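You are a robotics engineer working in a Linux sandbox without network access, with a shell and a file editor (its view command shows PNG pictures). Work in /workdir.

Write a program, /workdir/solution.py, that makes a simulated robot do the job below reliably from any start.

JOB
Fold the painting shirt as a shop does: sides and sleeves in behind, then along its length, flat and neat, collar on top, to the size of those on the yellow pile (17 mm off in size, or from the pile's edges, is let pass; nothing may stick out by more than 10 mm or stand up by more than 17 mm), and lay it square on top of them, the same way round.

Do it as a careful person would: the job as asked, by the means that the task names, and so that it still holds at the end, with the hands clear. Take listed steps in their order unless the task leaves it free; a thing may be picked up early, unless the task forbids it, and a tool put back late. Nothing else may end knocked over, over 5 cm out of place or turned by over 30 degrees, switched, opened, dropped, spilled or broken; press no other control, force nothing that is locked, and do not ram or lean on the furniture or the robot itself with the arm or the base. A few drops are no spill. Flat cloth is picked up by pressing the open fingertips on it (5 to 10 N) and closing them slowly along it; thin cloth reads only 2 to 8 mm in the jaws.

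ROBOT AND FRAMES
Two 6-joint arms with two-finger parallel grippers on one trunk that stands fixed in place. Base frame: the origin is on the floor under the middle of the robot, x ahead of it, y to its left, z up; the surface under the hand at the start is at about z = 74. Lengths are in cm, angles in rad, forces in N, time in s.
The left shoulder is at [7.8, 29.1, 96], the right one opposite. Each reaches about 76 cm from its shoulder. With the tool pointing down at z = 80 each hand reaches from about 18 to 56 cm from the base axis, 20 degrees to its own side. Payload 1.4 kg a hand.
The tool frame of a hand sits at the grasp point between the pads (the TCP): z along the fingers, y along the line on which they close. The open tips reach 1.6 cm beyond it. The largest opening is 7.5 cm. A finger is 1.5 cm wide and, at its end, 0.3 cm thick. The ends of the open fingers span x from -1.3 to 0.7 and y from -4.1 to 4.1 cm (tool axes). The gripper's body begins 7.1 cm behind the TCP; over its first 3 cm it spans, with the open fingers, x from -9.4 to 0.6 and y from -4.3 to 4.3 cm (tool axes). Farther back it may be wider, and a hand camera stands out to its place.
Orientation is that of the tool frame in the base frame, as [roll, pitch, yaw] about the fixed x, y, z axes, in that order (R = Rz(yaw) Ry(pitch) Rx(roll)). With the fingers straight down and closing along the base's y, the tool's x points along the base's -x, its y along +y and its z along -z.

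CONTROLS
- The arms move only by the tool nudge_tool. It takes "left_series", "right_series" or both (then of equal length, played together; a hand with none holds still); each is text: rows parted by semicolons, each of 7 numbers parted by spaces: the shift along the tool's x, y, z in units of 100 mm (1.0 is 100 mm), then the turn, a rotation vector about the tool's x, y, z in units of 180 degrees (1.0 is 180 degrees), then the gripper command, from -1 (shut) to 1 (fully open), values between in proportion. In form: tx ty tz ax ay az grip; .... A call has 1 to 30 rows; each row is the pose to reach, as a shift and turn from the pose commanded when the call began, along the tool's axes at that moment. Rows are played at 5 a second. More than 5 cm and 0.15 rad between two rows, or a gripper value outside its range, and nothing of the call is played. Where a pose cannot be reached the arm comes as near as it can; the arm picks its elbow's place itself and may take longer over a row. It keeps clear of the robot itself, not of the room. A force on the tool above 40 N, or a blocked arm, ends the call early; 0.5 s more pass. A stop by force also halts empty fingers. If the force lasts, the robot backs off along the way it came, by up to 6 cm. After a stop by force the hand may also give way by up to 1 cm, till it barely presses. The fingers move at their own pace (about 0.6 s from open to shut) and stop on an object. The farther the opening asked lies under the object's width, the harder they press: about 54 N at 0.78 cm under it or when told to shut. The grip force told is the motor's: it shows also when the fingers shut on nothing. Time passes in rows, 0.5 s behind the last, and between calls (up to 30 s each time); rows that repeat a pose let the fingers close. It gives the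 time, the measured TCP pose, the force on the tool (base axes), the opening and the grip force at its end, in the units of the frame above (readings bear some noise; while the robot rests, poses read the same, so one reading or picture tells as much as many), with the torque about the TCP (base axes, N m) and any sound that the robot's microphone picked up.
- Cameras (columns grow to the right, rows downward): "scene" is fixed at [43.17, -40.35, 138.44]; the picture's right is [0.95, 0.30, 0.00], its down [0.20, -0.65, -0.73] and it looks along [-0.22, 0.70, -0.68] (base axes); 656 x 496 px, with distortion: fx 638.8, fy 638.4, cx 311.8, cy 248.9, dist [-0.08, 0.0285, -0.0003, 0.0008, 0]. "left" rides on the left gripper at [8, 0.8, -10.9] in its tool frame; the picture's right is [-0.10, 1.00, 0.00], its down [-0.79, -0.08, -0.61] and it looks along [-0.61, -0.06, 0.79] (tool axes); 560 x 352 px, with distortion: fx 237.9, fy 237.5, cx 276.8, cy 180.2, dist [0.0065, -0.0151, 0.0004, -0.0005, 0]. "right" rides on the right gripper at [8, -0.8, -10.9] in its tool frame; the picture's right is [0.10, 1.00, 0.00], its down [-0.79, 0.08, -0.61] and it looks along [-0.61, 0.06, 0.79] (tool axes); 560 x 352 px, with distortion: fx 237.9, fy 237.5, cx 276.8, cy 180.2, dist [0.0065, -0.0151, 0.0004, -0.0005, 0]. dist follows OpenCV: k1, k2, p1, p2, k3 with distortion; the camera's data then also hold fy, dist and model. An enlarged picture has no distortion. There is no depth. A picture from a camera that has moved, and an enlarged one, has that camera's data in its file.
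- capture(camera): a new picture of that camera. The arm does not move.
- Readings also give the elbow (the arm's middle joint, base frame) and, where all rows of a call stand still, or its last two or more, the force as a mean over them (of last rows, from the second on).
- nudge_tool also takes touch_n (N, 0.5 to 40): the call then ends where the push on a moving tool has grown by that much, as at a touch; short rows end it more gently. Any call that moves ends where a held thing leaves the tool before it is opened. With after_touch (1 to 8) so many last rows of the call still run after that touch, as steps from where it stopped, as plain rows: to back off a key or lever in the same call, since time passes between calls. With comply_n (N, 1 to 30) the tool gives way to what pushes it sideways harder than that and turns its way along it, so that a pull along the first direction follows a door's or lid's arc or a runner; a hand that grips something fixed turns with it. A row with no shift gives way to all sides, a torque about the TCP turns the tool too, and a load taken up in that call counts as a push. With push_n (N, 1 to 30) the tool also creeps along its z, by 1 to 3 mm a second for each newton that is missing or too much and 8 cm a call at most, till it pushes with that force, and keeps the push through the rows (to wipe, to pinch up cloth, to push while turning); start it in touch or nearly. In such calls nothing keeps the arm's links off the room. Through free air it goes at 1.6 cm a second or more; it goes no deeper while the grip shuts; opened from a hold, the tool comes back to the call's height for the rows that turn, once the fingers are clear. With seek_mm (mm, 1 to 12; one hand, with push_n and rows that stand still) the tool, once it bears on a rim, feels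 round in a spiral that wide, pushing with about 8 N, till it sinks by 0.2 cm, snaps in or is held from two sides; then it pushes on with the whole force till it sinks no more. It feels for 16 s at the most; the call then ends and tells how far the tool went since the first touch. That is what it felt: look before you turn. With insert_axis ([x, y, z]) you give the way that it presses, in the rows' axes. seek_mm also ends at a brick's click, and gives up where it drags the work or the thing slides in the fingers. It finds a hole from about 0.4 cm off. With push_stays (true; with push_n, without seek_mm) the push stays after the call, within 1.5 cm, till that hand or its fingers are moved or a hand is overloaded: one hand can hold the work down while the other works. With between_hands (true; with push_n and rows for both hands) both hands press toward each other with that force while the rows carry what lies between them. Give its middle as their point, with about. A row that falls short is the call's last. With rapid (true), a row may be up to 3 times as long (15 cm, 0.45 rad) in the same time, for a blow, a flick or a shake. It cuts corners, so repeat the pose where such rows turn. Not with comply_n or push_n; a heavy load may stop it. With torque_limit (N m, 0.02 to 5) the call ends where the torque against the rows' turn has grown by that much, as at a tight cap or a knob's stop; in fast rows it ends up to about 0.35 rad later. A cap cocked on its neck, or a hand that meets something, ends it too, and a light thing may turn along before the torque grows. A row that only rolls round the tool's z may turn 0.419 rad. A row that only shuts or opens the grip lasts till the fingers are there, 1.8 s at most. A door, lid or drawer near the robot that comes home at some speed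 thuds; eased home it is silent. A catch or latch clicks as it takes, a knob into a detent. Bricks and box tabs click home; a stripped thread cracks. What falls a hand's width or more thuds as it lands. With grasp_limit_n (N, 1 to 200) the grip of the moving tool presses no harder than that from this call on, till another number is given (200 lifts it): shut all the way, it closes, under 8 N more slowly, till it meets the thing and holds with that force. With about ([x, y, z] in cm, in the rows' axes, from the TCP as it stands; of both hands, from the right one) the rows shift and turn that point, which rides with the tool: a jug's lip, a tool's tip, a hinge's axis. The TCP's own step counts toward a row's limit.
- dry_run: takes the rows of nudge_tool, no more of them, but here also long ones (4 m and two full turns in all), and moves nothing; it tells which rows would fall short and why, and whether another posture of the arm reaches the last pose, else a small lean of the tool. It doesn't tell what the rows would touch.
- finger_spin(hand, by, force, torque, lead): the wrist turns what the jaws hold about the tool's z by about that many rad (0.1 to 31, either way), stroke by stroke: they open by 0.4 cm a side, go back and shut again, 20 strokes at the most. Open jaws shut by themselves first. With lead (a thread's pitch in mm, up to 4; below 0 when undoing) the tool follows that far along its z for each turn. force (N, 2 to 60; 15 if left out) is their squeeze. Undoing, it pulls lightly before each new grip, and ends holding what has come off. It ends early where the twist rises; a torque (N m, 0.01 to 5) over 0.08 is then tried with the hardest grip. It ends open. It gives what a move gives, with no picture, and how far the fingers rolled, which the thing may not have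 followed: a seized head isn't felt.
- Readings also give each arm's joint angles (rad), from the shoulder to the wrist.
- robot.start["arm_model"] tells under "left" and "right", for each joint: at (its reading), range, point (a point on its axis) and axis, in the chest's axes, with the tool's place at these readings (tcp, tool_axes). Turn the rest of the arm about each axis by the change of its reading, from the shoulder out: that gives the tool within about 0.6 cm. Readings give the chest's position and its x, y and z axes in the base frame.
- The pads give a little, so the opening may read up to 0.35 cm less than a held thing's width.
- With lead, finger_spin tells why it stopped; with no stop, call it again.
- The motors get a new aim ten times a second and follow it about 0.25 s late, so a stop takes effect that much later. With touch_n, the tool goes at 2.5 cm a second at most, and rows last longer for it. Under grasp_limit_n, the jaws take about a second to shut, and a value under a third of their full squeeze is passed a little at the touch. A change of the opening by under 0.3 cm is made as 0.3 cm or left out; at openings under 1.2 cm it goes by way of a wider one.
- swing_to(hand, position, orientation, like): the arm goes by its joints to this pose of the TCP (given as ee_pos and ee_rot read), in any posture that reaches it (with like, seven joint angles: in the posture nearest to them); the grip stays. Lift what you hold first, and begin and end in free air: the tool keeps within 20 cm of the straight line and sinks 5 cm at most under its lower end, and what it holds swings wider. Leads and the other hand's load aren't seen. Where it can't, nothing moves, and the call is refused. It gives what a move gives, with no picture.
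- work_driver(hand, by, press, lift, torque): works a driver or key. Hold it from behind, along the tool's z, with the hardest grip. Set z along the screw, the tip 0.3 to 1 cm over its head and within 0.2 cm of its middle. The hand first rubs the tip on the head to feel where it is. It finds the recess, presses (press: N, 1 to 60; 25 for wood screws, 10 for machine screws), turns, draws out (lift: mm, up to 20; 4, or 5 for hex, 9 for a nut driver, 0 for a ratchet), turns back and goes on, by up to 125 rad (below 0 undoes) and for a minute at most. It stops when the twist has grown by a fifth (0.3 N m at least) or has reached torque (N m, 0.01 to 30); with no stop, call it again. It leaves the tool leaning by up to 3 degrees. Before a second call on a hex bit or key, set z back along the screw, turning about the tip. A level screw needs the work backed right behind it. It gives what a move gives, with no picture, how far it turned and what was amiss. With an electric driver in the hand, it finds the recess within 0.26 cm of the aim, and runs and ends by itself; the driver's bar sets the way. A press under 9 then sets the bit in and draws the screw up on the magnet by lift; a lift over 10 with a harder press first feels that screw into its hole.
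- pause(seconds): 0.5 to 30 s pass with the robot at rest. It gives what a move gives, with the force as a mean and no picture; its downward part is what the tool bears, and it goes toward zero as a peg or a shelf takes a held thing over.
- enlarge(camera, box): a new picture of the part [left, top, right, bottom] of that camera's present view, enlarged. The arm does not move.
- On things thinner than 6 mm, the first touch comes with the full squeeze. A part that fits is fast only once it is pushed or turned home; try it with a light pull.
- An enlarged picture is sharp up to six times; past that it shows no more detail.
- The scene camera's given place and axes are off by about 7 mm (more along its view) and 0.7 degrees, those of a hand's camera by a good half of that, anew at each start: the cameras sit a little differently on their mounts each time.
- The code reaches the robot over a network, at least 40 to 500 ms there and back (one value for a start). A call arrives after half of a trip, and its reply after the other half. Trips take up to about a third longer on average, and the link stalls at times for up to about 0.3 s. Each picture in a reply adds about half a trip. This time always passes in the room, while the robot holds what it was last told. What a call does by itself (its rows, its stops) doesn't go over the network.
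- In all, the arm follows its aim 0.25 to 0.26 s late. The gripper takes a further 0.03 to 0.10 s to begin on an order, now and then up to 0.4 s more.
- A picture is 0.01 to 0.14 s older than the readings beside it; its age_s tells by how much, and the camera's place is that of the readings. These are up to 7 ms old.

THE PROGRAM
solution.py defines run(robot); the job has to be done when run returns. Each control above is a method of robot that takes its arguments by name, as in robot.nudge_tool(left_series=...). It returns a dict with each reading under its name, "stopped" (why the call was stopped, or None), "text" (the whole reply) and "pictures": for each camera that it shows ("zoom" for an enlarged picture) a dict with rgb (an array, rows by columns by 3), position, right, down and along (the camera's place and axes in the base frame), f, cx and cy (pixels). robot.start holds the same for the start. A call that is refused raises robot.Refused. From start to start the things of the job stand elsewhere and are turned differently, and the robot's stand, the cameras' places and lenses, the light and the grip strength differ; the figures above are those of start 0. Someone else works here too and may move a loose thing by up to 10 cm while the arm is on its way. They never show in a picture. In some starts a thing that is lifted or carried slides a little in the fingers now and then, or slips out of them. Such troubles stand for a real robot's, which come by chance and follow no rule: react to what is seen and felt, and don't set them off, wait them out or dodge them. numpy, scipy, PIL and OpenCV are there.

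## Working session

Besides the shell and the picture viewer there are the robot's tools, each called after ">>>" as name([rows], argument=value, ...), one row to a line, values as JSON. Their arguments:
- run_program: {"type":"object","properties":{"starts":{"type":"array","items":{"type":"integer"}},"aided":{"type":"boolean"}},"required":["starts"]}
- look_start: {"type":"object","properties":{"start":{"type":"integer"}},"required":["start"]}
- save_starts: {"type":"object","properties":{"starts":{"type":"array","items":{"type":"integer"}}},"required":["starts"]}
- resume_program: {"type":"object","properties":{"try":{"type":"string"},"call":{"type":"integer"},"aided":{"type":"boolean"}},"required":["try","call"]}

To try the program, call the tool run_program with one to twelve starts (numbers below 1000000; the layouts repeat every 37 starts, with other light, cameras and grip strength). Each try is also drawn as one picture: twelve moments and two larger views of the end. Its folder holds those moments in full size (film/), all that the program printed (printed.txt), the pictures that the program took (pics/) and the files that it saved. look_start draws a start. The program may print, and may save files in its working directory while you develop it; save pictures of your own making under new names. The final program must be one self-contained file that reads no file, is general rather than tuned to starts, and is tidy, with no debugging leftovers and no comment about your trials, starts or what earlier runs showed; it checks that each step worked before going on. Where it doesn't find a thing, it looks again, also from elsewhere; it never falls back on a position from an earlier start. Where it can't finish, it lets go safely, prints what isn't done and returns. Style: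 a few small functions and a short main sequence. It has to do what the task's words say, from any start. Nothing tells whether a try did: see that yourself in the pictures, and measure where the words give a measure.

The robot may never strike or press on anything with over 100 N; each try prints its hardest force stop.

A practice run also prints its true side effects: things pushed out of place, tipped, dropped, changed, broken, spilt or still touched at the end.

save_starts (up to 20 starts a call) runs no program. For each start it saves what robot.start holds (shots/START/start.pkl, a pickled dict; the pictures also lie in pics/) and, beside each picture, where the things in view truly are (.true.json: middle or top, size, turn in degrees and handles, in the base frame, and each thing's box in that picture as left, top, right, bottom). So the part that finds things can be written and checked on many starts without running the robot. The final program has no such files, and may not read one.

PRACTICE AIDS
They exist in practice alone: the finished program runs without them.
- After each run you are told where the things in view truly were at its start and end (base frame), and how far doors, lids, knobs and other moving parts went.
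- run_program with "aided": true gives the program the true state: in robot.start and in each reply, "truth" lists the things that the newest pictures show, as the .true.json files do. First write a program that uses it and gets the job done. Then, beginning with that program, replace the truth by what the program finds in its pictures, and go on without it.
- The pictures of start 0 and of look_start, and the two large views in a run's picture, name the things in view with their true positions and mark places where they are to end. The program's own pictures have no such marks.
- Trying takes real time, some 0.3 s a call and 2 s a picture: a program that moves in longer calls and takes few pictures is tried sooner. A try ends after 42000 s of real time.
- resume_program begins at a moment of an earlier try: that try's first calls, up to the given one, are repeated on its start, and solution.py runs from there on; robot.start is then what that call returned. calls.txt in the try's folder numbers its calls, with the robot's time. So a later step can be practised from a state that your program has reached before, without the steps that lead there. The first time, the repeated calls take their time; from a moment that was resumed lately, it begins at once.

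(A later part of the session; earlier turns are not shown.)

View /workdir/pics/m.png

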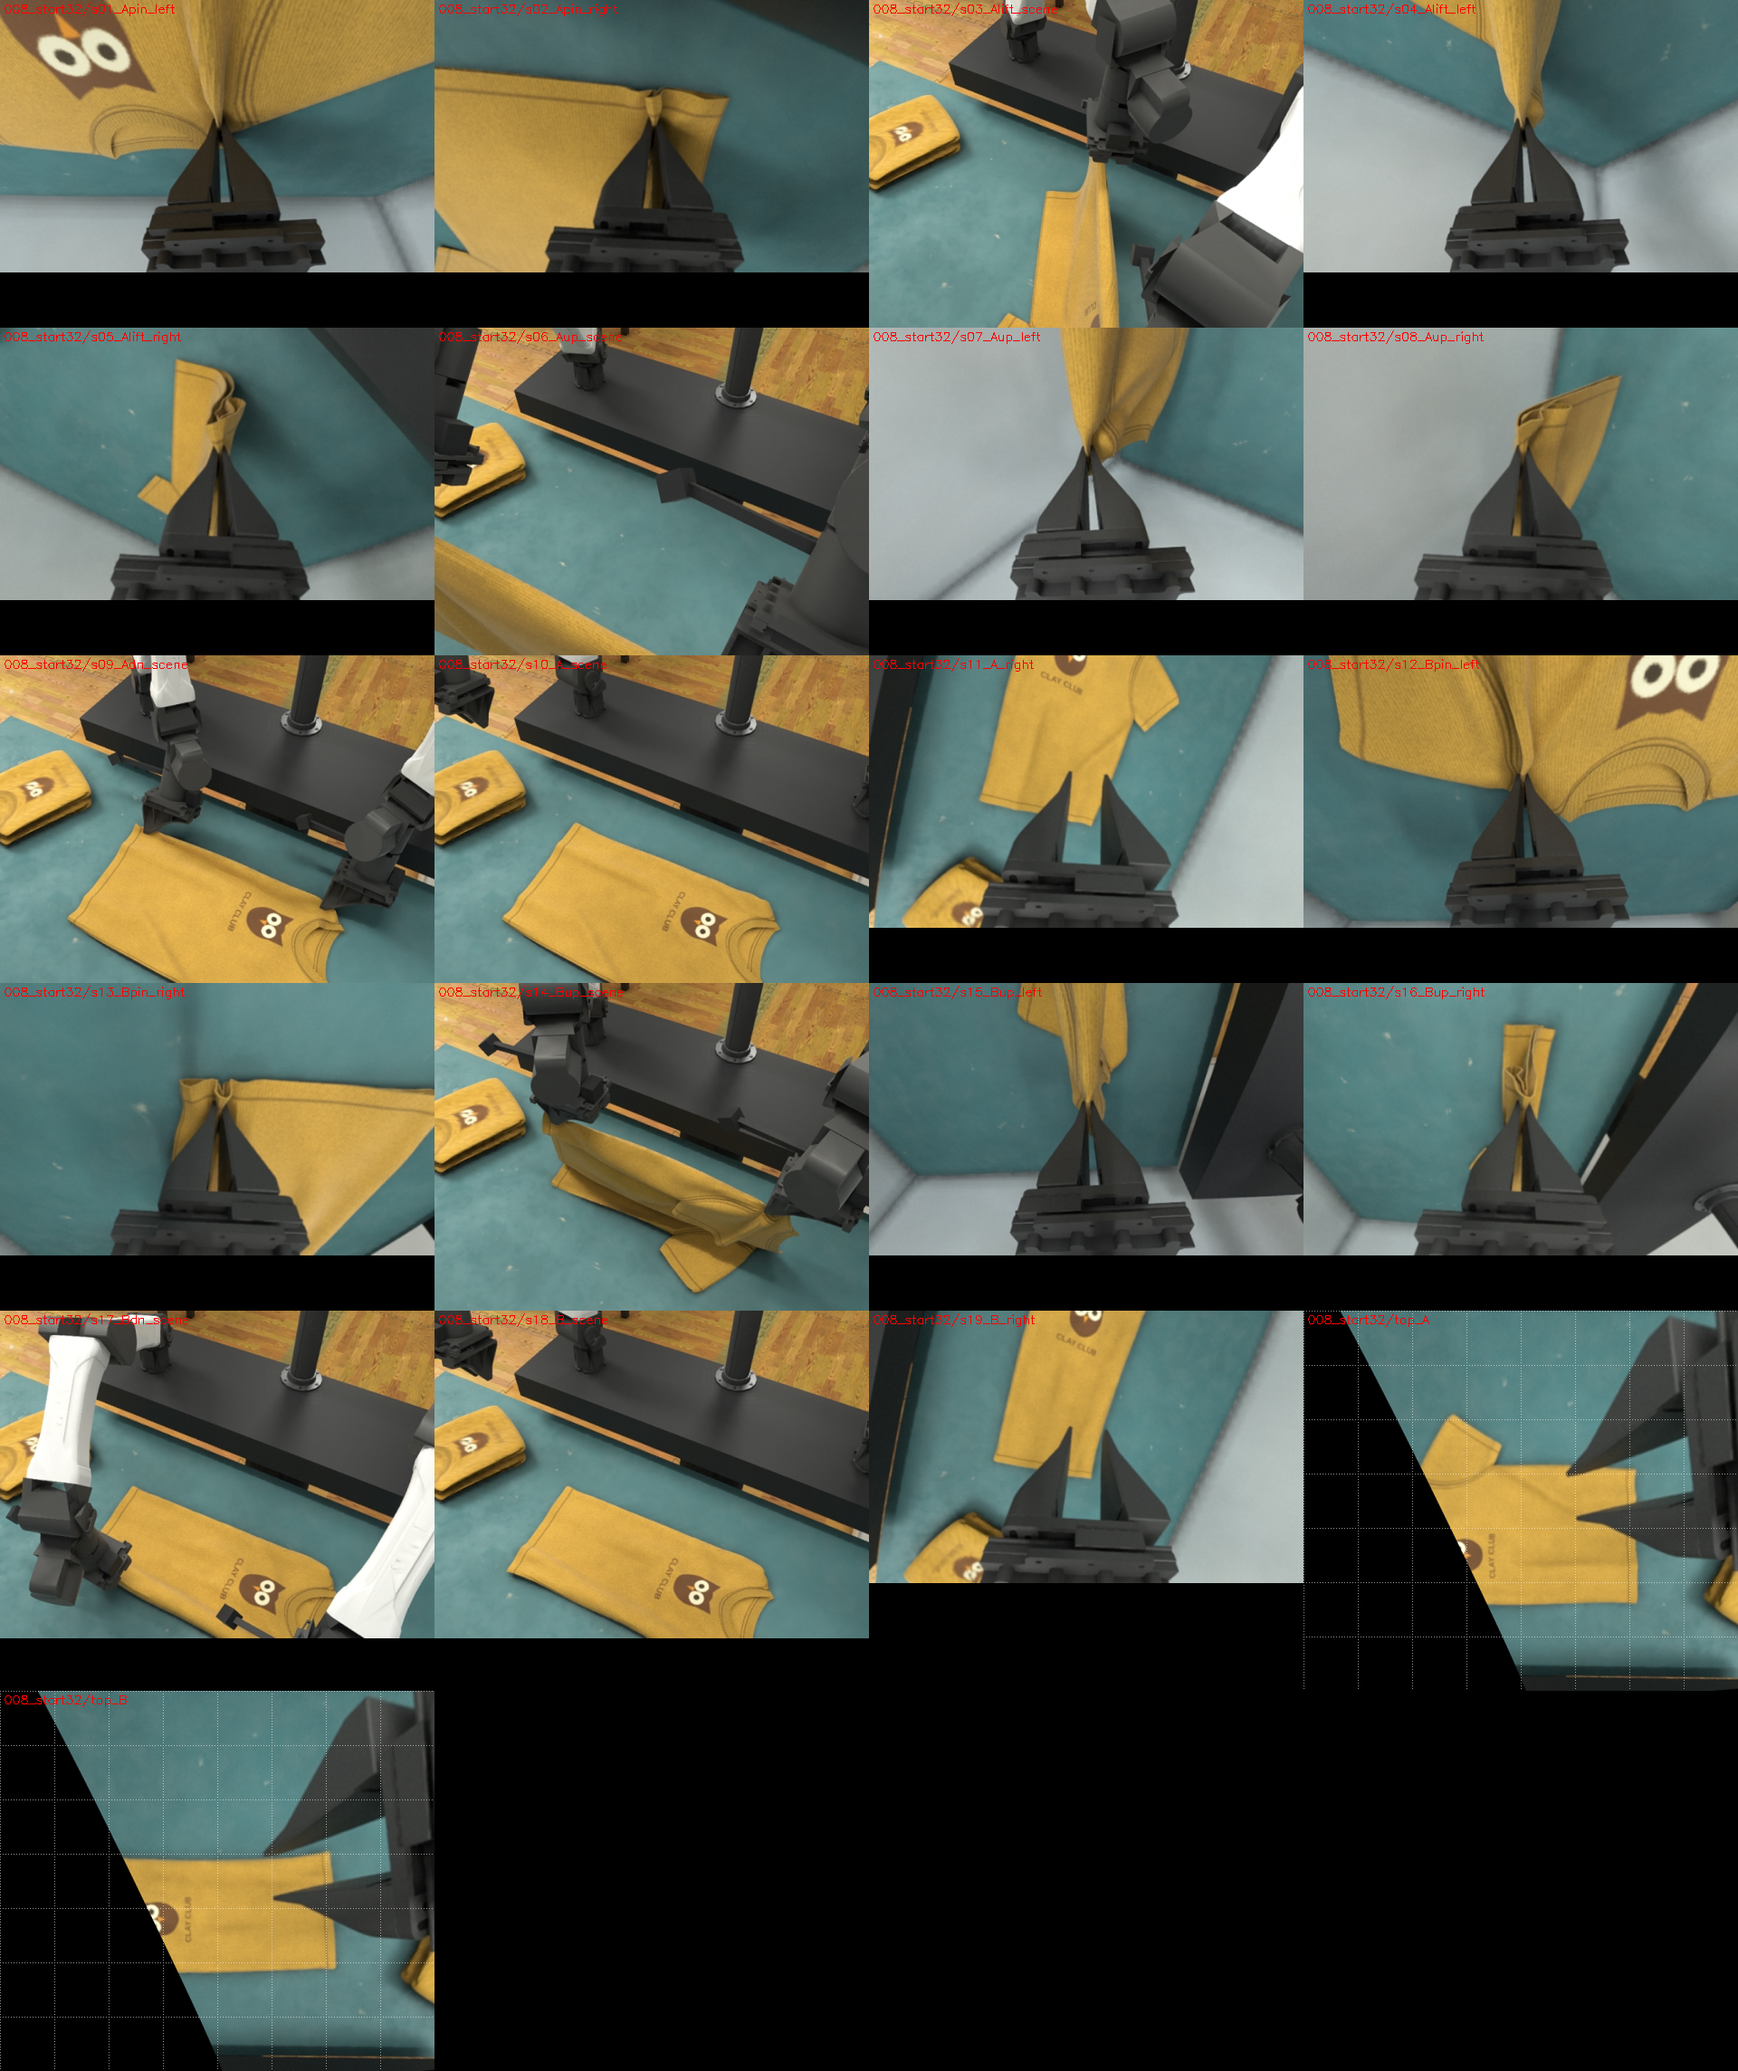

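```bash
cd /workdir && ls && wc -l src/*.py && cat src/core.py
```

```text
kin.py
mkviews.py
mock.py
mont.py
pics
runs
shots
solution.py
src
start0
summ.py
t1.py
t2.py
t3.py
t4.py
t5.py
t6.py
vis.py
  389 src/core.py
   34 src/dbg.py
   15 src/e1.py
   18 src/e2.py
   55 src/e3.py
  100 src/plan.py
  611 total
import cv2
import numpy as np
from scipy import ndimage as ndi
from scipy.optimize import least_squares
from scipy.spatial.transform import Rotation

TABLE = 74.0
CLOTH = 74.25
UP = np.array([0.0, 0.0, 1.0])
TIP = np.array([0.2, 0.0, 1.6])     # between the fingertips, in tool axes
OPEN = 7.5
JOINTS = [0, 1, 3, 4, 5, 6]
# Half outline of the spread shirt: (from the hem, from the centre line).
HALF = np.array([(0, 16.65), (26.4, 16.65), (24.8, 20.7), (33.9, 26.1), (41, 14.5),
                 (44.2, 6.4), (45.2, 5.4), (44, 3.5), (43.5, 0)])
OUTLINE = np.r_[HALF, (HALF[:-1] * [1, -1])[::-1]]


class Failed(Exception):
    """A step could not be done."""


# ---------------------------------------------------------------- geometry

def turn(vector):
    return cv2.Rodrigues(np.asarray(vector, float))[0]


def turn_vector(matrix):
    return Rotation.from_matrix(matrix).as_rotvec()


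def unit(vector):
    return vector / np.linalg.norm(vector)


def heading(angle):
    return np.array([np.cos(angle), np.sin(angle), 0.0])


class Frame:
    """A place on the table: u points toward the collar, v to the left of it."""

    def __init__(self, x, y, angle):
        self.origin = np.array([x, y, TABLE])
        self.angle = angle
        self.u, self.v = heading(angle), heading(angle + np.pi / 2)

    def at(self, a, b, height=0.0):
        return self.origin + a * self.u + b * self.v + height * UP

    def local(self, points):
        return (points - self.origin) @ np.array([self.u, self.v]).T


def outside(points, polygon):
    """Signed distance of each point from a clockwise polygon; outside is positive."""
    sides = np.roll(polygon, -1, 0) - polygon
    rel = points[:, None] - polygon
    share = np.clip((rel * sides).sum(2) / (sides * sides).sum(1), 0, 1)
    gap = rel - share[..., None] * sides
    length = np.linalg.norm(gap, axis=2)
    i, k = np.arange(len(points)), length.argmin(1)
    return length[i, k] * np.sign(gap[i, k, 1] * sides[k, 0] - gap[i, k, 0] * sides[k, 1])


# -------------------------------------------------------------------- arms

class Arm:
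    """Kinematics of one arm, with the errors of its joints and of its camera's mount."""

    def __init__(self, name, start):
        model = start["arm_model"][name]
        self.name, self.side = name, 1 if name == "left" else -1
        chest = np.array(start["chest position"])
        self.zero = np.array(model["at"])[JOINTS]
        self.low, self.high = np.array(model["range"])[JOINTS].T
        self.points = np.array(model["point"])[JOINTS] + chest
        self.axes = np.array([unit(a) for a in np.array(model["axis"])[JOINTS]])
        self.tool = Rotation.from_matrix(np.array(model["tool_axes"]).T).as_matrix()
        self.tip = np.array(model["tcp"]) + chest + self.tool @ TIP
        self.offset, self.mount = np.zeros(6), np.zeros(6)
        self.read(start)
        self.aim, self.opening = self.joints, OPEN
        tip, axes = self.forward(self.joints)
        eye, view = given_pose(start["pictures"][name])
        self.eye, self.view = axes.T @ (eye - tip), axes.T @ view

    def read(self, reply):
        self.joints = np.array(reply[self.name + "_joint angles"])[JOINTS]
        self.force = np.array(reply[self.name + "_ft_force"])
        self.width = reply[self.name + "_grip_width"]

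    def chain(self, joints):
        rot, shift, points, axes = np.eye(3), np.zeros(3), [], []
        for point, axis, angle in zip(self.points, self.axes, joints - self.zero):
            points.append(rot @ point + shift)
            axes.append(rot @ axis)
            rot = rot @ turn(axis * angle)
            shift = points[-1] - rot @ point
        return rot @ self.tip + shift, rot @ self.tool, np.array(points), np.array(axes)

    def forward(self, joints):
        return self.chain(joints)[:2]

    def pose(self):
        """Where the fingertips truly are, and the tool's axes."""
        return self.forward(self.joints + self.offset)

    def aimed(self):
        return self.forward(self.aim + self.offset)

    def rows_between(self, first, second):
        (p, a), (q, b) = self.forward(first), self.forward(second)
        return 1 + int(max(np.linalg.norm(q - p) / 4.5, np.linalg.norm(turn_vector(a.T @ b)) / 0.14))

    def camera(self, joints, mount):
        tip, axes = self.forward(joints)
        return tip + axes @ (self.eye + mount[:3]), axes @ turn(mount[3:]) @ self.view

    def solve(self, tip, axes, seed=None, margin=0.02):
        """Joint readings that truly give this pose, or None."""
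        if seed is None:
            away = tip - self.points[0]
            seed = np.array([-self.side * np.arctan2(away[1], away[0]), 0.9, 1.4, 0.8, 1.57, 0.0])
            x = self.forward(seed)[1].T @ axes[:, 0]
            seed[5] = -self.side * np.arctan2(x[1], x[0])
        joints = seed
        for _ in range(30):
            joints = np.clip(joints, self.low + margin, self.high - margin)
            at, rot, points, hinges = self.chain(joints + self.offset)
            error = np.r_[tip - at, 20 * turn_vector(axes @ rot.T)]
            if np.linalg.norm(error) < 0.01:
                return joints
            slope = np.r_[np.cross(hinges, at - points).T, 20 * hinges.T]
            step = np.linalg.solve(slope.T @ slope + 0.5 * np.eye(6), slope.T @ error)
            joints = joints + step / max(1.0, abs(step).max() / 0.5)
        return None

    def solve_view(self, eye, target, roll):
        """Joint readings that put the camera near eye, with target above the fingers."""
        def miss(joints):
            at, view = self.camera(joints + self.offset, self.mount)
            sight = view @ unit(np.array([0, -0.36, 1.0]))
            return np.r_[at - eye, 100 * (sight - unit(target - at)), 4 * (joints[5] - roll)]
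        seed = np.array([0.3, 0.3, 1.4, 1.2, 1.5, roll])
        return least_squares(miss, seed, bounds=(self.low + 0.06, self.high - 0.06), max_nfev=25).x


def hand_axes(yaw, lean=0.0, tilt=0.0):
    """Fingers down, the camera looking along yaw; leant that way, then tilted to its left."""
    return turn(UP * yaw) @ turn([tilt, 0, 0]) @ turn([0, -lean, 0]) @ np.diag([-1.0, 1.0, -1.0])


class Rig:
    """Both arms, moved by the true poses of their fingertips."""

    def __init__(self, robot):
        self.robot = robot
        self.left, self.right = self.arms = [Arm(name, robot.start) for name in ("left", "right")]

    def take(self, reply, moved):
        for arm in self.arms:
            arm.read(reply)
        self.t = reply["t"]  #DEBUG
        if reply["stopped"] or "out of reach" in reply["text"]:
            print("STOP", reply["text"])  #DEBUG
            for arm in moved:
                arm.aim = arm.joints
            raise Failed("a move ended early: %s" % (reply["stopped"] or "out of reach"))

    def swing(self, arm, joints):
        tip, axes = arm.forward(joints)
        reply = self.robot.swing_to(
            hand=arm.name, position=(tip - axes @ TIP).tolist(),
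            orientation=Rotation.from_matrix(axes).as_euler("xyz").tolist(),
            like=np.insert(joints, 2, 0.0).tolist())
        arm.aim = joints
        self.take(reply, [arm])

    def park(self, arm):
        self.swing(arm, arm.solve(np.array([28.0, 36.0 * arm.side, 97.0]), hand_axes(0, 0.2)))

    def series(self, arm, rows):
        tip0, axes0 = arm.forward(arm.aim)
        text = []
        for *joints, opening in rows:
            tip, axes = arm.forward(joints)
            shift = axes0.T @ (tip - axes @ TIP - tip0) + TIP
            row = [*shift / 10, *turn_vector(axes0.T @ axes) / np.pi, 2 * opening / OPEN - 1]
            text.append(" ".join("%.5f" % value for value in row))
        return "; ".join(text)

    def play(self, rows):
        """Play {arm: [(joints, opening), ...]}, adding rows where a step is too long."""
        full = {arm: [np.r_[arm.aim, arm.opening]] for arm in rows}
        for step in zip(*rows.values()):
            count = max(arm.rows_between(full[arm][-1][:6], row[0]) for arm, row in zip(rows, step))
            for arm, row in zip(rows, step):
                full[arm].extend(np.linspace(full[arm][-1], np.r_[row], count + 1)[1:])
        for first in range(1, len(full[arm]), 30):
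            part = {arm: full[arm][first:first + 30] for arm in rows}
            reply = self.robot.nudge_tool(**{arm.name + "_series": self.series(arm, part[arm]) for arm in rows})
            for arm in rows:
                arm.aim, arm.opening = part[arm][-1][:6], part[arm][-1][6]
            self.take(reply, rows)

    def picture(self, name):
        return self.robot.capture(camera=name)["pictures"][name]


# ------------------------------------------------------------------ vision

def given_pose(picture):
    axes = np.array([picture["right"], picture["down"], picture["along"]]).T
    return np.array(picture["position"], float), Rotation.from_matrix(axes).as_matrix()


def rays(picture, pixels):
    if not len(pixels):
        return np.zeros((0, 3))
    lens = np.array([[picture["f"], 0, picture["cx"]],
                     [0, picture.get("fy", picture["f"]), picture["cy"]], [0, 0, 1]])
    flat = cv2.undistortPoints(np.asarray(pixels, float).reshape(-1, 1, 2), lens,
                               np.array(picture.get("dist", np.zeros(5)), float))[:, 0]
    return np.c_[flat, np.ones(len(flat))]


def on_plane(sights, camera, height):
    eye, view = camera
    world = sights @ view.T
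    return eye + world * ((height - eye[2]) / np.minimum(world[:, 2], -1e-3))[:, None]


def colours(picture):
    """Masks of the yellow cloth and of the table, and how yellow each pixel is."""
    red, green, blue = cv2.split(cv2.GaussianBlur(picture["rgb"].astype(np.float32), (0, 0), 0.8))
    warmth = (red - blue) / (red + blue + 10)
    cloth = ndi.binary_dilation((warmth > 0.2) & (green > 1.3 * blue), iterations=2) & (warmth > 0.1)
    table = (red < 0.85 * green) & (red < 0.85 * blue) & (green > 35)
    return ndi.binary_opening(cloth, iterations=2), table, red - blue


def edge_sights(picture):
    """Lines of sight to where yellow cloth borders on the table."""
    cloth, table, yellow = colours(picture)
    row, col = np.nonzero(cloth & ~ndi.binary_erosion(cloth, border_value=1))
    slope = np.gradient(cv2.GaussianBlur(cloth.astype(np.float32), (0, 0), 2))
    out = -np.array([slope[0][row, col], slope[1][row, col]])
    out /= np.linalg.norm(out, axis=0) + 1e-9
    at = np.array([row, col], float)
    keep = np.all([ndi.map_coordinates(table, at + d * out, order=0) for d in (4, 6)], axis=0)
    at, out = at[:, keep], out[:, keep]
    across = at[..., None] + out[..., None] * np.arange(-3, 3.1, 0.5)
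    level = ndi.map_coordinates(yellow, across, order=1, mode="nearest")
    level = np.clip((level - level[:, -1:]) / (level[:, :1] - level[:, -1:] + 1e-6), 0, 1)
    return rays(picture, (at + (level.sum(1) / 2 - 3.25) * out)[::-1].T)


def fingertip_sights(pictures):
    """Lines of sight to the two open fingertips: what stays grey in all of a hand's pictures."""
    colour = np.mean([np.ptp(p["rgb"].astype(np.float32), axis=2) for p in pictures], axis=0)
    colour = cv2.GaussianBlur(colour, (0, 0), 0.7)
    cx, cy, f = (pictures[0][key] for key in ("cx", "cy", "f"))
    tips = []
    for side in (-1, 1):
        left, top = int(cx + side * 0.27 * f) - 35, int(cy - 0.13 * f) - 35
        window = colour[top:top + 80, left:left + 70]
        labels = ndi.label(window < (np.median(window[:10]) + np.percentile(window, 5)) / 2)[0]
        row, col = np.nonzero(labels == np.bincount(labels[-1])[1:].argmax() + 1)
        tips.append((left + col[row <= row.min() + 2].mean(), top + row.min() - 0.5))
    return rays(pictures[0], tips)


def rough_shirt(points):
    """The frame (origin in the middle of the hem) whose outline meets the most edge points."""
    size = 200
    cells = np.round(points[:, :2] + [40, 100]).astype(int)
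    cells = cells[((cells >= 0) & (cells < size)).all(1)]
    empty = np.ones((size, size), bool)
    empty[cells[:, 0], cells[:, 1]] = False
    near = np.exp(-(ndi.distance_transform_edt(empty) / 2.0) ** 2).astype(np.float32)
    best = []
    for angle in np.radians(np.arange(-180, 180, 4)):
        corners = OUTLINE @ turn(UP * angle)[:2, :2].T + 50
        stencil = cv2.polylines(np.zeros((101, 101), np.float32),
                                [np.int32(corners[:, ::-1].round())], True, 1.0)
        score = cv2.filter2D(near, -1, stencil / stencil.sum(), borderType=cv2.BORDER_CONSTANT)
        x, y = np.unravel_index(score.argmax(), score.shape)
        best.append((score.max(), x - 40.0, y - 100.0, angle))
    return Frame(*max(best)[1:])


def outline_miss(sights, camera, frame):
    """How far each line of sight misses the spread shirt's outline, in hand-camera pixels."""
    points = on_plane(sights, camera, CLOTH)
    return outside(frame.local(points), OUTLINE) * 240 / np.linalg.norm(points - camera[0], axis=1)


def thin(items, count):
    return items[::max(1, len(items) // count)]


def calibrate(rig, shirt):
    """Look at the shirt from many postures; fit its place and the errors of both arms."""
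    views, tips = [], []
    for arm in rig.arms:
        pictures = []
        for back, out, up, roll in ((20, 16, 40, -1.5), (6, 8, 36, -1.7), (20, 6, 30, -0.4),
                                    (22, -4, 34, 0.7), (10, 0, 26, 0.9), (2, 4, 34, 1.7),
                                    (18, 14, 44, 1.6)):
            middle = shirt.at(23, 0)
            eye = middle + [-back, out * arm.side, up]
            try:
                rig.swing(arm, arm.solve_view(eye, middle, roll))
            except rig.robot.Refused as e:
                print("refused", e)  #DEBUG
                continue
            pictures.append(rig.picture(arm.name))
            views.append((arm, arm.joints, edge_sights(pictures[-1])))
        tips.append(fingertip_sights(pictures))
        rig.park(arm)
    scene = rig.picture("scene")
    rig.cal = (views, tips, scene, shirt)  #DEBUG
    return fit_errors(rig, views, tips, scene, shirt)


def fit_errors(rig, views, tips, scene, shirt):
    degree = np.radians(1)
    mount_spread = np.r_[[0.3] * 3, [0.4 * degree] * 3]
    play = degree * np.array([0.15, 0.2, 0.2, 0.4, 0.4, 0.7])
    spread = np.r_[50, 50, 1, np.tile(np.r_[degree * np.array([1.2, 1, 1.5, 2.5, 2, 2]), mount_spread], 2),
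                   1.7 * mount_spread, np.tile(play, len(views))]
    guess = np.zeros(len(spread))
    guess[:3] = *shirt.origin[:2], shirt.angle
    eye, view = given_pose(scene)

    def near(sights, camera):
        return thin(sights[abs(outline_miss(sights, camera, shirt)) < 40], 60)

    def scene_term(x, sights=near(edge_sights(scene), (eye, view))):
        return 2 * outline_miss(sights, (eye + x[3:6], turn(x[6:]) @ view), Frame(*x[:3]))

    def view_term(arm, joints, sights):
        sights = near(sights, arm.camera(joints + arm.offset, arm.mount))
        return lambda x: outline_miss(sights, arm.camera(joints + x[3:9] + x[15:], x[9:15]), Frame(*x[:3]))

    def tip_term(arm, sights):
        def miss(x):
            seen = (np.array([[0.3, -3.9, 0], [0.3, 3.9, 0]]) - arm.eye - x[:3]) @ turn(x[3:]) @ arm.view
            return 240 * (seen[:, :2] / seen[:, 2:] - sights[:, :2]).ravel()
        return miss

    terms = [(np.r_[0:3, 27:33], scene_term)]
    for i, (arm, joints, sights) in enumerate(views):
        first = 3 + 12 * rig.arms.index(arm)
        terms.append((np.r_[0:3, first:first + 12, 33 + 6 * i:39 + 6 * i], view_term(arm, joints, sights)))
    for i, arm in enumerate(rig.arms):
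        terms.append((np.r_[9 + 12 * i:15 + 12 * i], tip_term(arm, tips[i])))
    x = robust_fit(terms, guess, spread, (20, 10, 5, 3, 2, 1, 1, 1))
    for arm, errors in zip(rig.arms, x[3:27].reshape(2, 12)):
        arm.offset, arm.mount = errors[:6], errors[6:]
        print(arm.name, np.degrees(arm.offset).round(1), arm.mount[:3].round(2), np.degrees(arm.mount[3:]).round(1))  #DEBUG
    rig.scene = eye + x[27:30], turn(x[30:33]) @ view
    print("miss", np.round([np.median(abs(f(x[i]))) for i, f in terms], 1))  #DEBUG
    return Frame(*x[:3])


def robust_fit(terms, guess, spread, scales):
    """Gauss-Newton over terms (indices, function), held to guess by spread; outliers fade out."""
    x = np.array(guess, float)
    for scale in scales:
        normal, pull = np.eye(len(x)), (guess - x) / spread
        for index, function in terms:
            miss = function(x[index])
            slope = np.array([function(x[index] + nudge) - miss
                              for nudge in np.diag(spread[index] * 1e-5)]) / 1e-5
            weighted = slope / (1 + (miss / scale) ** 2) / scale ** 2
            normal[np.ix_(index, index)] += weighted @ slope.T
            pull[index] -= weighted @ miss
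        x += spread * np.linalg.solve(normal, pull)
    return x


def find_shirt(rig):
    points = [on_plane(edge_sights(p), given_pose(p), CLOTH) for p in rig.robot.start["pictures"].values()]
    for arm in rig.arms:
        rig.park(arm)
    return calibrate(rig, rough_shirt(np.concatenate(points)))
```

```bash
cd /workdir && cat src/plan.py src/dbg.py src/e3.py mock.py mont.py summ.py
```

```text
# ---------------------------------------------------------------- planning

HAND = np.array([(8.8, 0, -13.8, 1.9), (3, 0, -13.8, 1), (-0.8, 3.8, -9.5, 1.4), (-0.8, -3.8, -9.5, 1.4),
                 (-8.4, 3.8, -9.5, 1.4), (-8.4, -3.8, -9.5, 1.4), (-4.5, 0, -11, 4), (-4.5, 0, -17, 3.5)])


def balls(arm, joints):
    """Centres and radii of balls that cover the hand, the wrist and the forearm."""
    tip, axes, points, _ = arm.chain(joints + arm.offset)
    links = [points[2], (2 * points[2] + points[3]) / 3, (points[2] + 2 * points[3]) / 3, points[3], points[4]]
    return np.r_[tip + HAND[:, :3] @ axes.T, links], np.r_[HAND[:, 3], 5, 4, 4, 5, 5.5]


def clearance(arm, joints):
    """The least gap between the arm and the table, the trunk's plate or its own shoulder."""
    centres, radii = balls(arm, joints)
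    plate = np.linalg.norm(centres - np.clip(centres, [-20, -49, 77], [15, 49, 85.3]), axis=1)
    column = np.linalg.norm(centres - np.clip(centres, arm.points[0] - 8 * UP, arm.points[0] + 6 * UP), axis=1)
    return (np.min([plate, column - 5.5, centres[:, 2] - TABLE], axis=0) - radii).min()


def gap_between(first, second):
    (a, ra), (b, rb) = balls(*first), balls(*second)
    return (np.linalg.norm(a[:, None] - b, axis=2) - ra[:, None] - rb).min()


def posture(arm, tip, axes, seed, level=False):
    """Joints that put the fingertips at tip, with the hand as near to axes as it can come."""
    across = np.array([8, 8, 80]) if level else np.array([3, 3, 3])

    def miss(joints):
        at, rot = arm.forward(joints + arm.offset)
        return np.r_[8 * (at - tip), across * (rot - axes)[:, 1], 1.5 * (rot - axes)[:, 2],
                     8 * max(0, 1.3 - clearance(arm, joints)), 30 * max(0, 0.65 - joints[2]),
                     0.1 * (joints - seed)]
    low, high = arm.low + 0.04, arm.high - 0.04
    fit = least_squares(miss, np.clip(seed, low + 1e-3, high - 1e-3), bounds=(low, high),
                        max_nfev=40, ftol=1e-3, xtol=1e-4)
    return fit.x, fit.cost


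def first_guess(arm, tip, yaw):
    away = tip - arm.points[0]
    bearing = np.arctan2(away[1], away[0])
    return np.array([-arm.side * bearing, 0.8, 1.5, 0.7, 1.57, arm.side * (yaw - bearing)])


def trace(arm, waypoints, seed=None):
    """Joints for waypoints (x, y, z, yaw, lean, tilt), and the worst miss among them."""
    postures, worst = [], 0.0
    for waypoint in waypoints:
        fresh = seed is None
        seed = first_guess(arm, waypoint[:3], waypoint[3]) if fresh else seed
        seed, cost = posture(arm, waypoint[:3], hand_axes(*waypoint[3:]), seed, level=fresh)
        postures.append(seed)
        worst = max(worst, cost if fresh else np.linalg.norm(arm.forward(seed + arm.offset)[0] - waypoint[:3]))
    return postures, worst


def between(keys, counts):
    """The rows from each key to the next, counts of them each time; the first key is left out."""
    return np.concatenate([np.linspace(a, b, n + 1)[1:] for a, b, n in zip(keys, keys[1:], counts)])


def shifted(arm, joints, shift):
    """The joints after a small straight shift of the hand."""
    at, _, points, hinges = arm.chain(joints + arm.offset)
    slope = np.r_[np.cross(hinges, at - points).T, 20 * hinges.T]
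    step = np.linalg.solve(slope.T @ slope + 0.1 * np.eye(6), slope[:3].T @ shift)
    return np.clip(joints + step, arm.low + 0.005, arm.high - 0.005)


def pinch(rig, postures, opening, force=8.0):
    """Press the open fingertips on the cloth at these postures and close them along it."""
    for arm, joints in postures.items():
        tip, axes = arm.forward(joints + arm.offset)
        rig.swing(arm, posture(arm, tip + 7 * UP, axes, joints)[0])
    shifts = {arm: 1.4 * UP for arm in postures}

    def go():
        rig.play({arm: [(shifted(arm, postures[arm], shifts[arm]), opening)] for arm in postures})
    go()
    free = {arm: arm.force[2] for arm in postures}
    for arm, joints in postures.items():
        shifts[arm] = 0.7 * (arm.forward(joints + arm.offset)[0] - arm.pose()[0])
        shifts[arm][2] = -0.4
    for _ in range(4):
        go()
        print('press', *['%s %.2f %.2f %.1f' % (a.name, shifts[a][2], a.pose()[0][2] - TABLE, a.force[2] - free[a]) for a in postures])  #DEBUG
        short = {arm: force - (arm.force[2] - free[arm]) for arm in postures}
        if max(short.values()) < 2.5:
            break
        for arm in postures:
            stiffness = 700 / np.linalg.norm((arm.pose()[0] - arm.points[0])[:2])
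            shifts[arm][2] -= short[arm] / stiffness
    rig.play({arm: [(shifted(arm, arm.aim, UP * 0.03 * (i % 2)), width)
                    for i, width in enumerate(np.linspace(opening, 0, 7)[1:], 1)] for arm in postures})
    print('shut', rig.t, *['%s %.2f %s' % (a.name, a.width, (a.pose()[0] - a.forward(postures[a] + a.offset)[0]).round(1)) for a in postures])  #DEBUG


import pickle, time
def true_frame(truth):
    s=[t for t in truth if t['name']=='painting shirt'][0]
    c=np.array(s['own_corners']); hm=(c[0]+c[1])/2; v=c[3]-c[2]+c[0]-c[1]
    return Frame(hm[0],hm[1],np.arctan2(-v[0],v[1]))
LAY=[(44.9,9.9),(42.0,-0.6),(46.4,-3.0),(43.5,-10.2),(51.6,15.1),(52.3,-6.6),(46.9,5.5),(44.4,13.0),(47.2,1.3),(44.8,6.5),(43.8,2.5),(46.8,12.1),(42.5,4.7),(49.1,2.1),(47.1,0.0),(46.0,-1.4),(46.9,1.8),(46.2,0.1),(52.3,10.9),(50.9,6.9),(42.2,13.9),(50.7,8.5),(45.9,0.9),(43.9,2.6),(47.0,6.8),(43.1,6.0),(43.3,2.0),(46.9,2.2),(43.6,4.6),(43.9,6.9),(43.3,-2.7),(46.0,4.4),(45.7,1.2),(47.6,-4.3),(43.5,11.2),(52.8,6.2),(50.1,7.1)]
def layout(robot):
    s=[t for t in robot.start['truth'] if t['name']=='painting shirt'][0]
    return int(np.linalg.norm(np.array(LAY)-s['centre'][:2],axis=1).argmin())
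import builtins
def print(*a):
    with open('log.txt','a') as f: builtins.print(*a,file=f)
NS=[0]
def snap(rig,tag,cams=('scene','left','right'),S=None):
    for c in cams:
        r=rig.robot.capture(camera=c); p=r['pictures'][c]; NS[0]+=1
        cv2.imwrite('s%02d_%s_%s.png'%(NS[0],tag,c),p['rgb'][...,::-1])
    for t in r.get('truth',[]):
        if t['name']=='painting shirt' and S: print(tag,'t',rig.t,'corners',S.local(np.array(t['own_corners']+[t['neck']])).round(1).tolist(),'top',t['top_z'])
    return p
def top_view(rig,arm,p,z=CLOTH,x=(10,80),y=(-40,40),k=8):
    eye,view=arm.camera(arm.joints+arm.offset,arm.mount)
    a,b=np.meshgrid(np.arange(x[1],x[0],-1/k),np.arange(y[1],y[0],-1/k),indexing='ij')
    Y=(np.stack([a,b,a*0+z],-1)-eye)@view; n=Y[...,:2]/np.maximum(Y[...,2:],1e-3); r=np.minimum((n*n).sum(-1),3); d=p['dist']; n=n*(1+d[0]*r+d[1]*r*r)[...,None]
    im=cv2.remap(p['rgb'][...,::-1].copy(),np.float32(n[...,0]*p['f']+p['cx']),np.float32(n[...,1]*p['fy']+p['cy']),cv2.INTER_CUBIC)
    im[::10*k,::4]=255; im[::4,::10*k]=255
    return im
def overview(rig,tag,S):
    for a in rig.arms: rig.park(a)
    snap(rig,tag,['scene'])
    m=S.at(23,0); a=rig.right; rig.swing(a,a.solve_view(m+[-8,-8,40],m,1.7)); p=snap(rig,tag,['right'],S)
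    cv2.imwrite('top_%s.png'%tag,top_view(rig,a,p)); rig.park(a)

def gaps(P):
    a,b=P; return min(gap_between((a,p),(b,q)) for p,q in zip(P[a],P[b]))
def seg(rig,P,i,j,w=0): rig.play({a:[(q,w) for q in P[a][i:j]] for a in P})
def first(rig,S,s,x0,x1,w,F,tilt):
    # left hand at the shoulder, collar ends to the left
    c=S.at(21.5,9.45*s); H=np.pi/2; d=np.sign(x1-x0)
    keys=np.array([[*c,S.angle,0],[*(c+8*UP),S.angle,0],[42,c[1]/2,100,.8,-.3],[x0,0,111,H,-.8],[x0+d*3,0,105,H,-.7],[x1-d*8,0,80,H,-tilt],[x1,0,75.2,H,-tilt],[x1+d*2.5,0,78,H,-tilt],[x1+d*2.5,0,85,H,-tilt]])
    rows=np.r_[keys[:1],between(keys,[3,7,8,2,11,4,2,2])]; P={}
    for arm,k in ((rig.left,18.3),(rig.right,-18.7)):
        P[arm],e=trace(arm,[np.r_[r[:3]+k*heading(r[3]),r[3],0,r[4]] for r in rows]); print(arm.name,'%.2f'%e)
    print('gap %.1f'%gaps(P))
    pinch(rig,{a:P[a][0] for a in P},w,F); snap(rig,'Apin',['left','right'])
    seg(rig,P,1,8); snap(rig,'Alift',S=W)
    seg(rig,P,8,19); snap(rig,'Aup',S=W); print([a.width for a in P])
    seg(rig,P,19,36); snap(rig,'Adn',['scene'],W)
    seg(rig,P,35,40,2.5)
    overview(rig,'A',W)
def under(rig,x,w,F):
    keys=np.array([[x,74,0],[x-1,79,0],[x-5,86,0],[x-14,91.5,0],[x-13,88,0],[x-5.5,80,.1],[x,75.2,.2],[x+2,78,.1],[x+2,84,0]])
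    rows=np.r_[keys[:1],between(keys,[2,3,4,2,5,4,2,2])]; P={}
    for arm,k in ((rig.left,18.3),(rig.right,-18.7)):
        P[arm],e=trace(arm,[np.r_[r[0],k,r[1],np.pi/2,0,r[2]] for r in rows]); print(arm.name,'%.2f'%e)
    print('gap %.1f'%gaps(P))
    pinch(rig,{a:P[a][0] for a in P},w,F); snap(rig,'Bpin',['left','right'])
    seg(rig,P,1,10); snap(rig,'Bup',S=W); print([a.width for a in P])
    seg(rig,P,10,21); snap(rig,'Bdn',['scene'],W)
    seg(rig,P,20,25,2.5)
    overview(rig,'B',W)
def over(rig,x,d,w,F,inset,yaw):
    P={}
    for arm,k,r0 in ((rig.left,10.5,15),(rig.right,-17.5,7.2)):
        r0-=inset; r=r0-(w/2 if yaw>1 else 0); wp=[(x+d*r0,74,0)]
        for th in np.radians(np.linspace(12,180,15)): wp.append((x+d*r*np.cos(th),74+.9*r*np.sin(th)+1.2*th/np.pi,d*.6*max(0,th/np.pi*2-1)))
        wp+=[(wp[-1][0]-2*d,78,d*.6),(wp[-1][0]-2*d,85,d*.3)]
        P[arm],e=trace(arm,[np.r_[p[0],k,p[1],yaw,(0,-p[2]) if yaw>1 else (p[2],0)] for p in wp]); print(arm.name,'%.2f'%e)
    print('gap %.1f'%gaps(P))
    pinch(rig,{a:P[a][0] for a in P},w,F); snap(rig,'Bpin',['left','right'])
    seg(rig,P,1,9); snap(rig,'Bup',S=W); print([a.width for a in P])
    seg(rig,P,9,16); snap(rig,'Bdn',['scene'],W)
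    seg(rig,P,15,18,2.5)
    overview(rig,'B',W)
class W(Frame):
    at=staticmethod(lambda *a:np.array([42,0,74.])); local=staticmethod(lambda p:p[:,:2])
VAR={23:('u',3,8,.5),32:('u',4.5,8,.5),14:('u',2,8,0),22:('u',3,12,.5),25:('u',3,5,0),8:('u',4,10,.5),
     31:('a',3,8,1,0),17:('a',4,8,2.2,0),20:('t',4,8,1,1.57),7:('t',3,8,1,0),0:('t',4,10,1.5,0),34:('t',3,8,2.2,1.57)}
def run(robot):
    rig=Rig(robot); v=VAR[layout(robot)]; print(v); t=time.time()
    S=find_shirt(rig)
    try:
        if v[0]=='u': first(rig,S,1,60,28,*v[1:]); under(rig,46,*v[1:3])
        if v[0]=='a': first(rig,S,1,27,58,*v[1:3],0); over(rig,40,-1,*v[1:])
        if v[0]=='t': first(rig,S,-1,58,24,*v[1:3],.2); over(rig,42,1,*v[1:])
    except (Failed,robot.Refused) as e: print('FAIL',e)
    print('real',time.time()-t)
"kinematic stand-in: checks that plans exist and rows are legal"
import solution as s, pickle, json, numpy as np, sys, os
class Mock:
    class Refused(Exception): pass
    def __init__(m,i):
        m.start=pickle.load(open(f'/workdir/shots/{i}/start.pkl','rb'))
        m.start['truth']=max((json.load(open(f'/workdir/shots/{i}/pics/000_{c}.true.json'))['things'] for c in ('scene','left','right')),key=len); m.t=0
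    def swing_to(m,**k): return dict(stopped=None,text='',t=m.t)
    def nudge_tool(m,**k):
        for n,v in k.items():
            if 'series' in n:
                r=np.array([[0]*7]+[[float(x) for x in row.split()] for row in v.split(';')]); R=s.Rotation.from_rotvec(r[:,3:6]*np.pi)
                assert np.linalg.norm(np.diff(r[:,:3],axis=0),axis=1).max()<.5 and (R[1:]*R[:-1].inv()).magnitude().max()<.15 and abs(r[:,6]).max()<=1 and len(r)<=31
        m.t+=len(r)*.2+.5
        return dict(stopped=None,text='',t=m.t)
def take(rig,reply,moved):
    rig.t=reply['t']
    for a in rig.arms:
        a.joints=a.aim; a.force=np.array([0,0,max(0,20*(74.1-a.pose()[0][2]))]); a.width=max(a.opening,.39)
s.Rig.take=take; s.snap=lambda *a,**k:None; s.overview=lambda rig,*a:[rig.park(x) for x in rig.arms]
s.find_shirt=lambda rig:s.true_frame(rig.robot.start['truth'])
s.print=lambda *a: None if str(a[0]) in ('press','shut','real') or isinstance(a[0],list) else print(*a,end=' | ')
if __name__=='__main__':
    for i in (map(int,sys.argv[1:]) if len(sys.argv)>1 else s.VAR): print('\n',i,end=' '); s.run(Mock(i))
import sys,cv2,numpy as np
def mont(files,out,cols=3,w=600):
    ims=[]
    for f in files:
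        a=cv2.imread(f); a=cv2.resize(a,(w,int(a.shape[0]*w/a.shape[1])),interpolation=cv2.INTER_AREA if w<a.shape[1] else cv2.INTER_CUBIC)
        cv2.putText(a,'/'.join(f.split('/')[-3:]).replace('pics/','').replace('runs/','')[:-4],(4,14),0,.45,(0,0,255),1); ims.append(a)
    rows=[]
    for i in range(0,len(ims),cols):
        r=ims[i:i+cols]; h=max(a.shape[0] for a in r)
        r=[np.pad(a,((0,h-a.shape[0]),(0,0),(0,0))) for a in r]+[np.zeros((h,w,3),np.uint8)]*(cols-len(r))
        rows.append(np.hstack(r))
    cv2.imwrite(out,np.vstack(rows))
if __name__=='__main__': mont(sys.argv[3:],'/workdir/pics/m.png',int(sys.argv[1]),int(sys.argv[2]))
import json,pickle,numpy as np
for i in range(37):
    T={}
    for c in ['scene','right','left']:
        th=json.load(open(f'shots/{i}/pics/000_{c}.true.json'))['things']
        if len(th)>len(T): T=th
    s=T[0]; c=np.array(s['own_corners'])[:,:2]; n=np.array(s['neck'][:2])
    hm=(c[0]+c[1])/2; d=n-hm
    d0=pickle.load(open(f'shots/{i}/start.pkl','rb')); sc=d0['pictures']['scene']
    print(i,'c',s['centre'],'ang %.0f'%np.degrees(np.arctan2(d[1],d[0])),'hem %.1f len %.1f span %.1f'%(np.linalg.norm(c[0]-c[1]),np.linalg.norm(d),np.linalg.norm(c[2]-c[3])),'|',len(T)-1,[(t['name'][:6],t['centre'],t['size'],t['yaw']) for t in T[1:2]], [t['name'] for t in T[1:] if 'folded painting' not in t['name']], sc['position'].round(0))
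```

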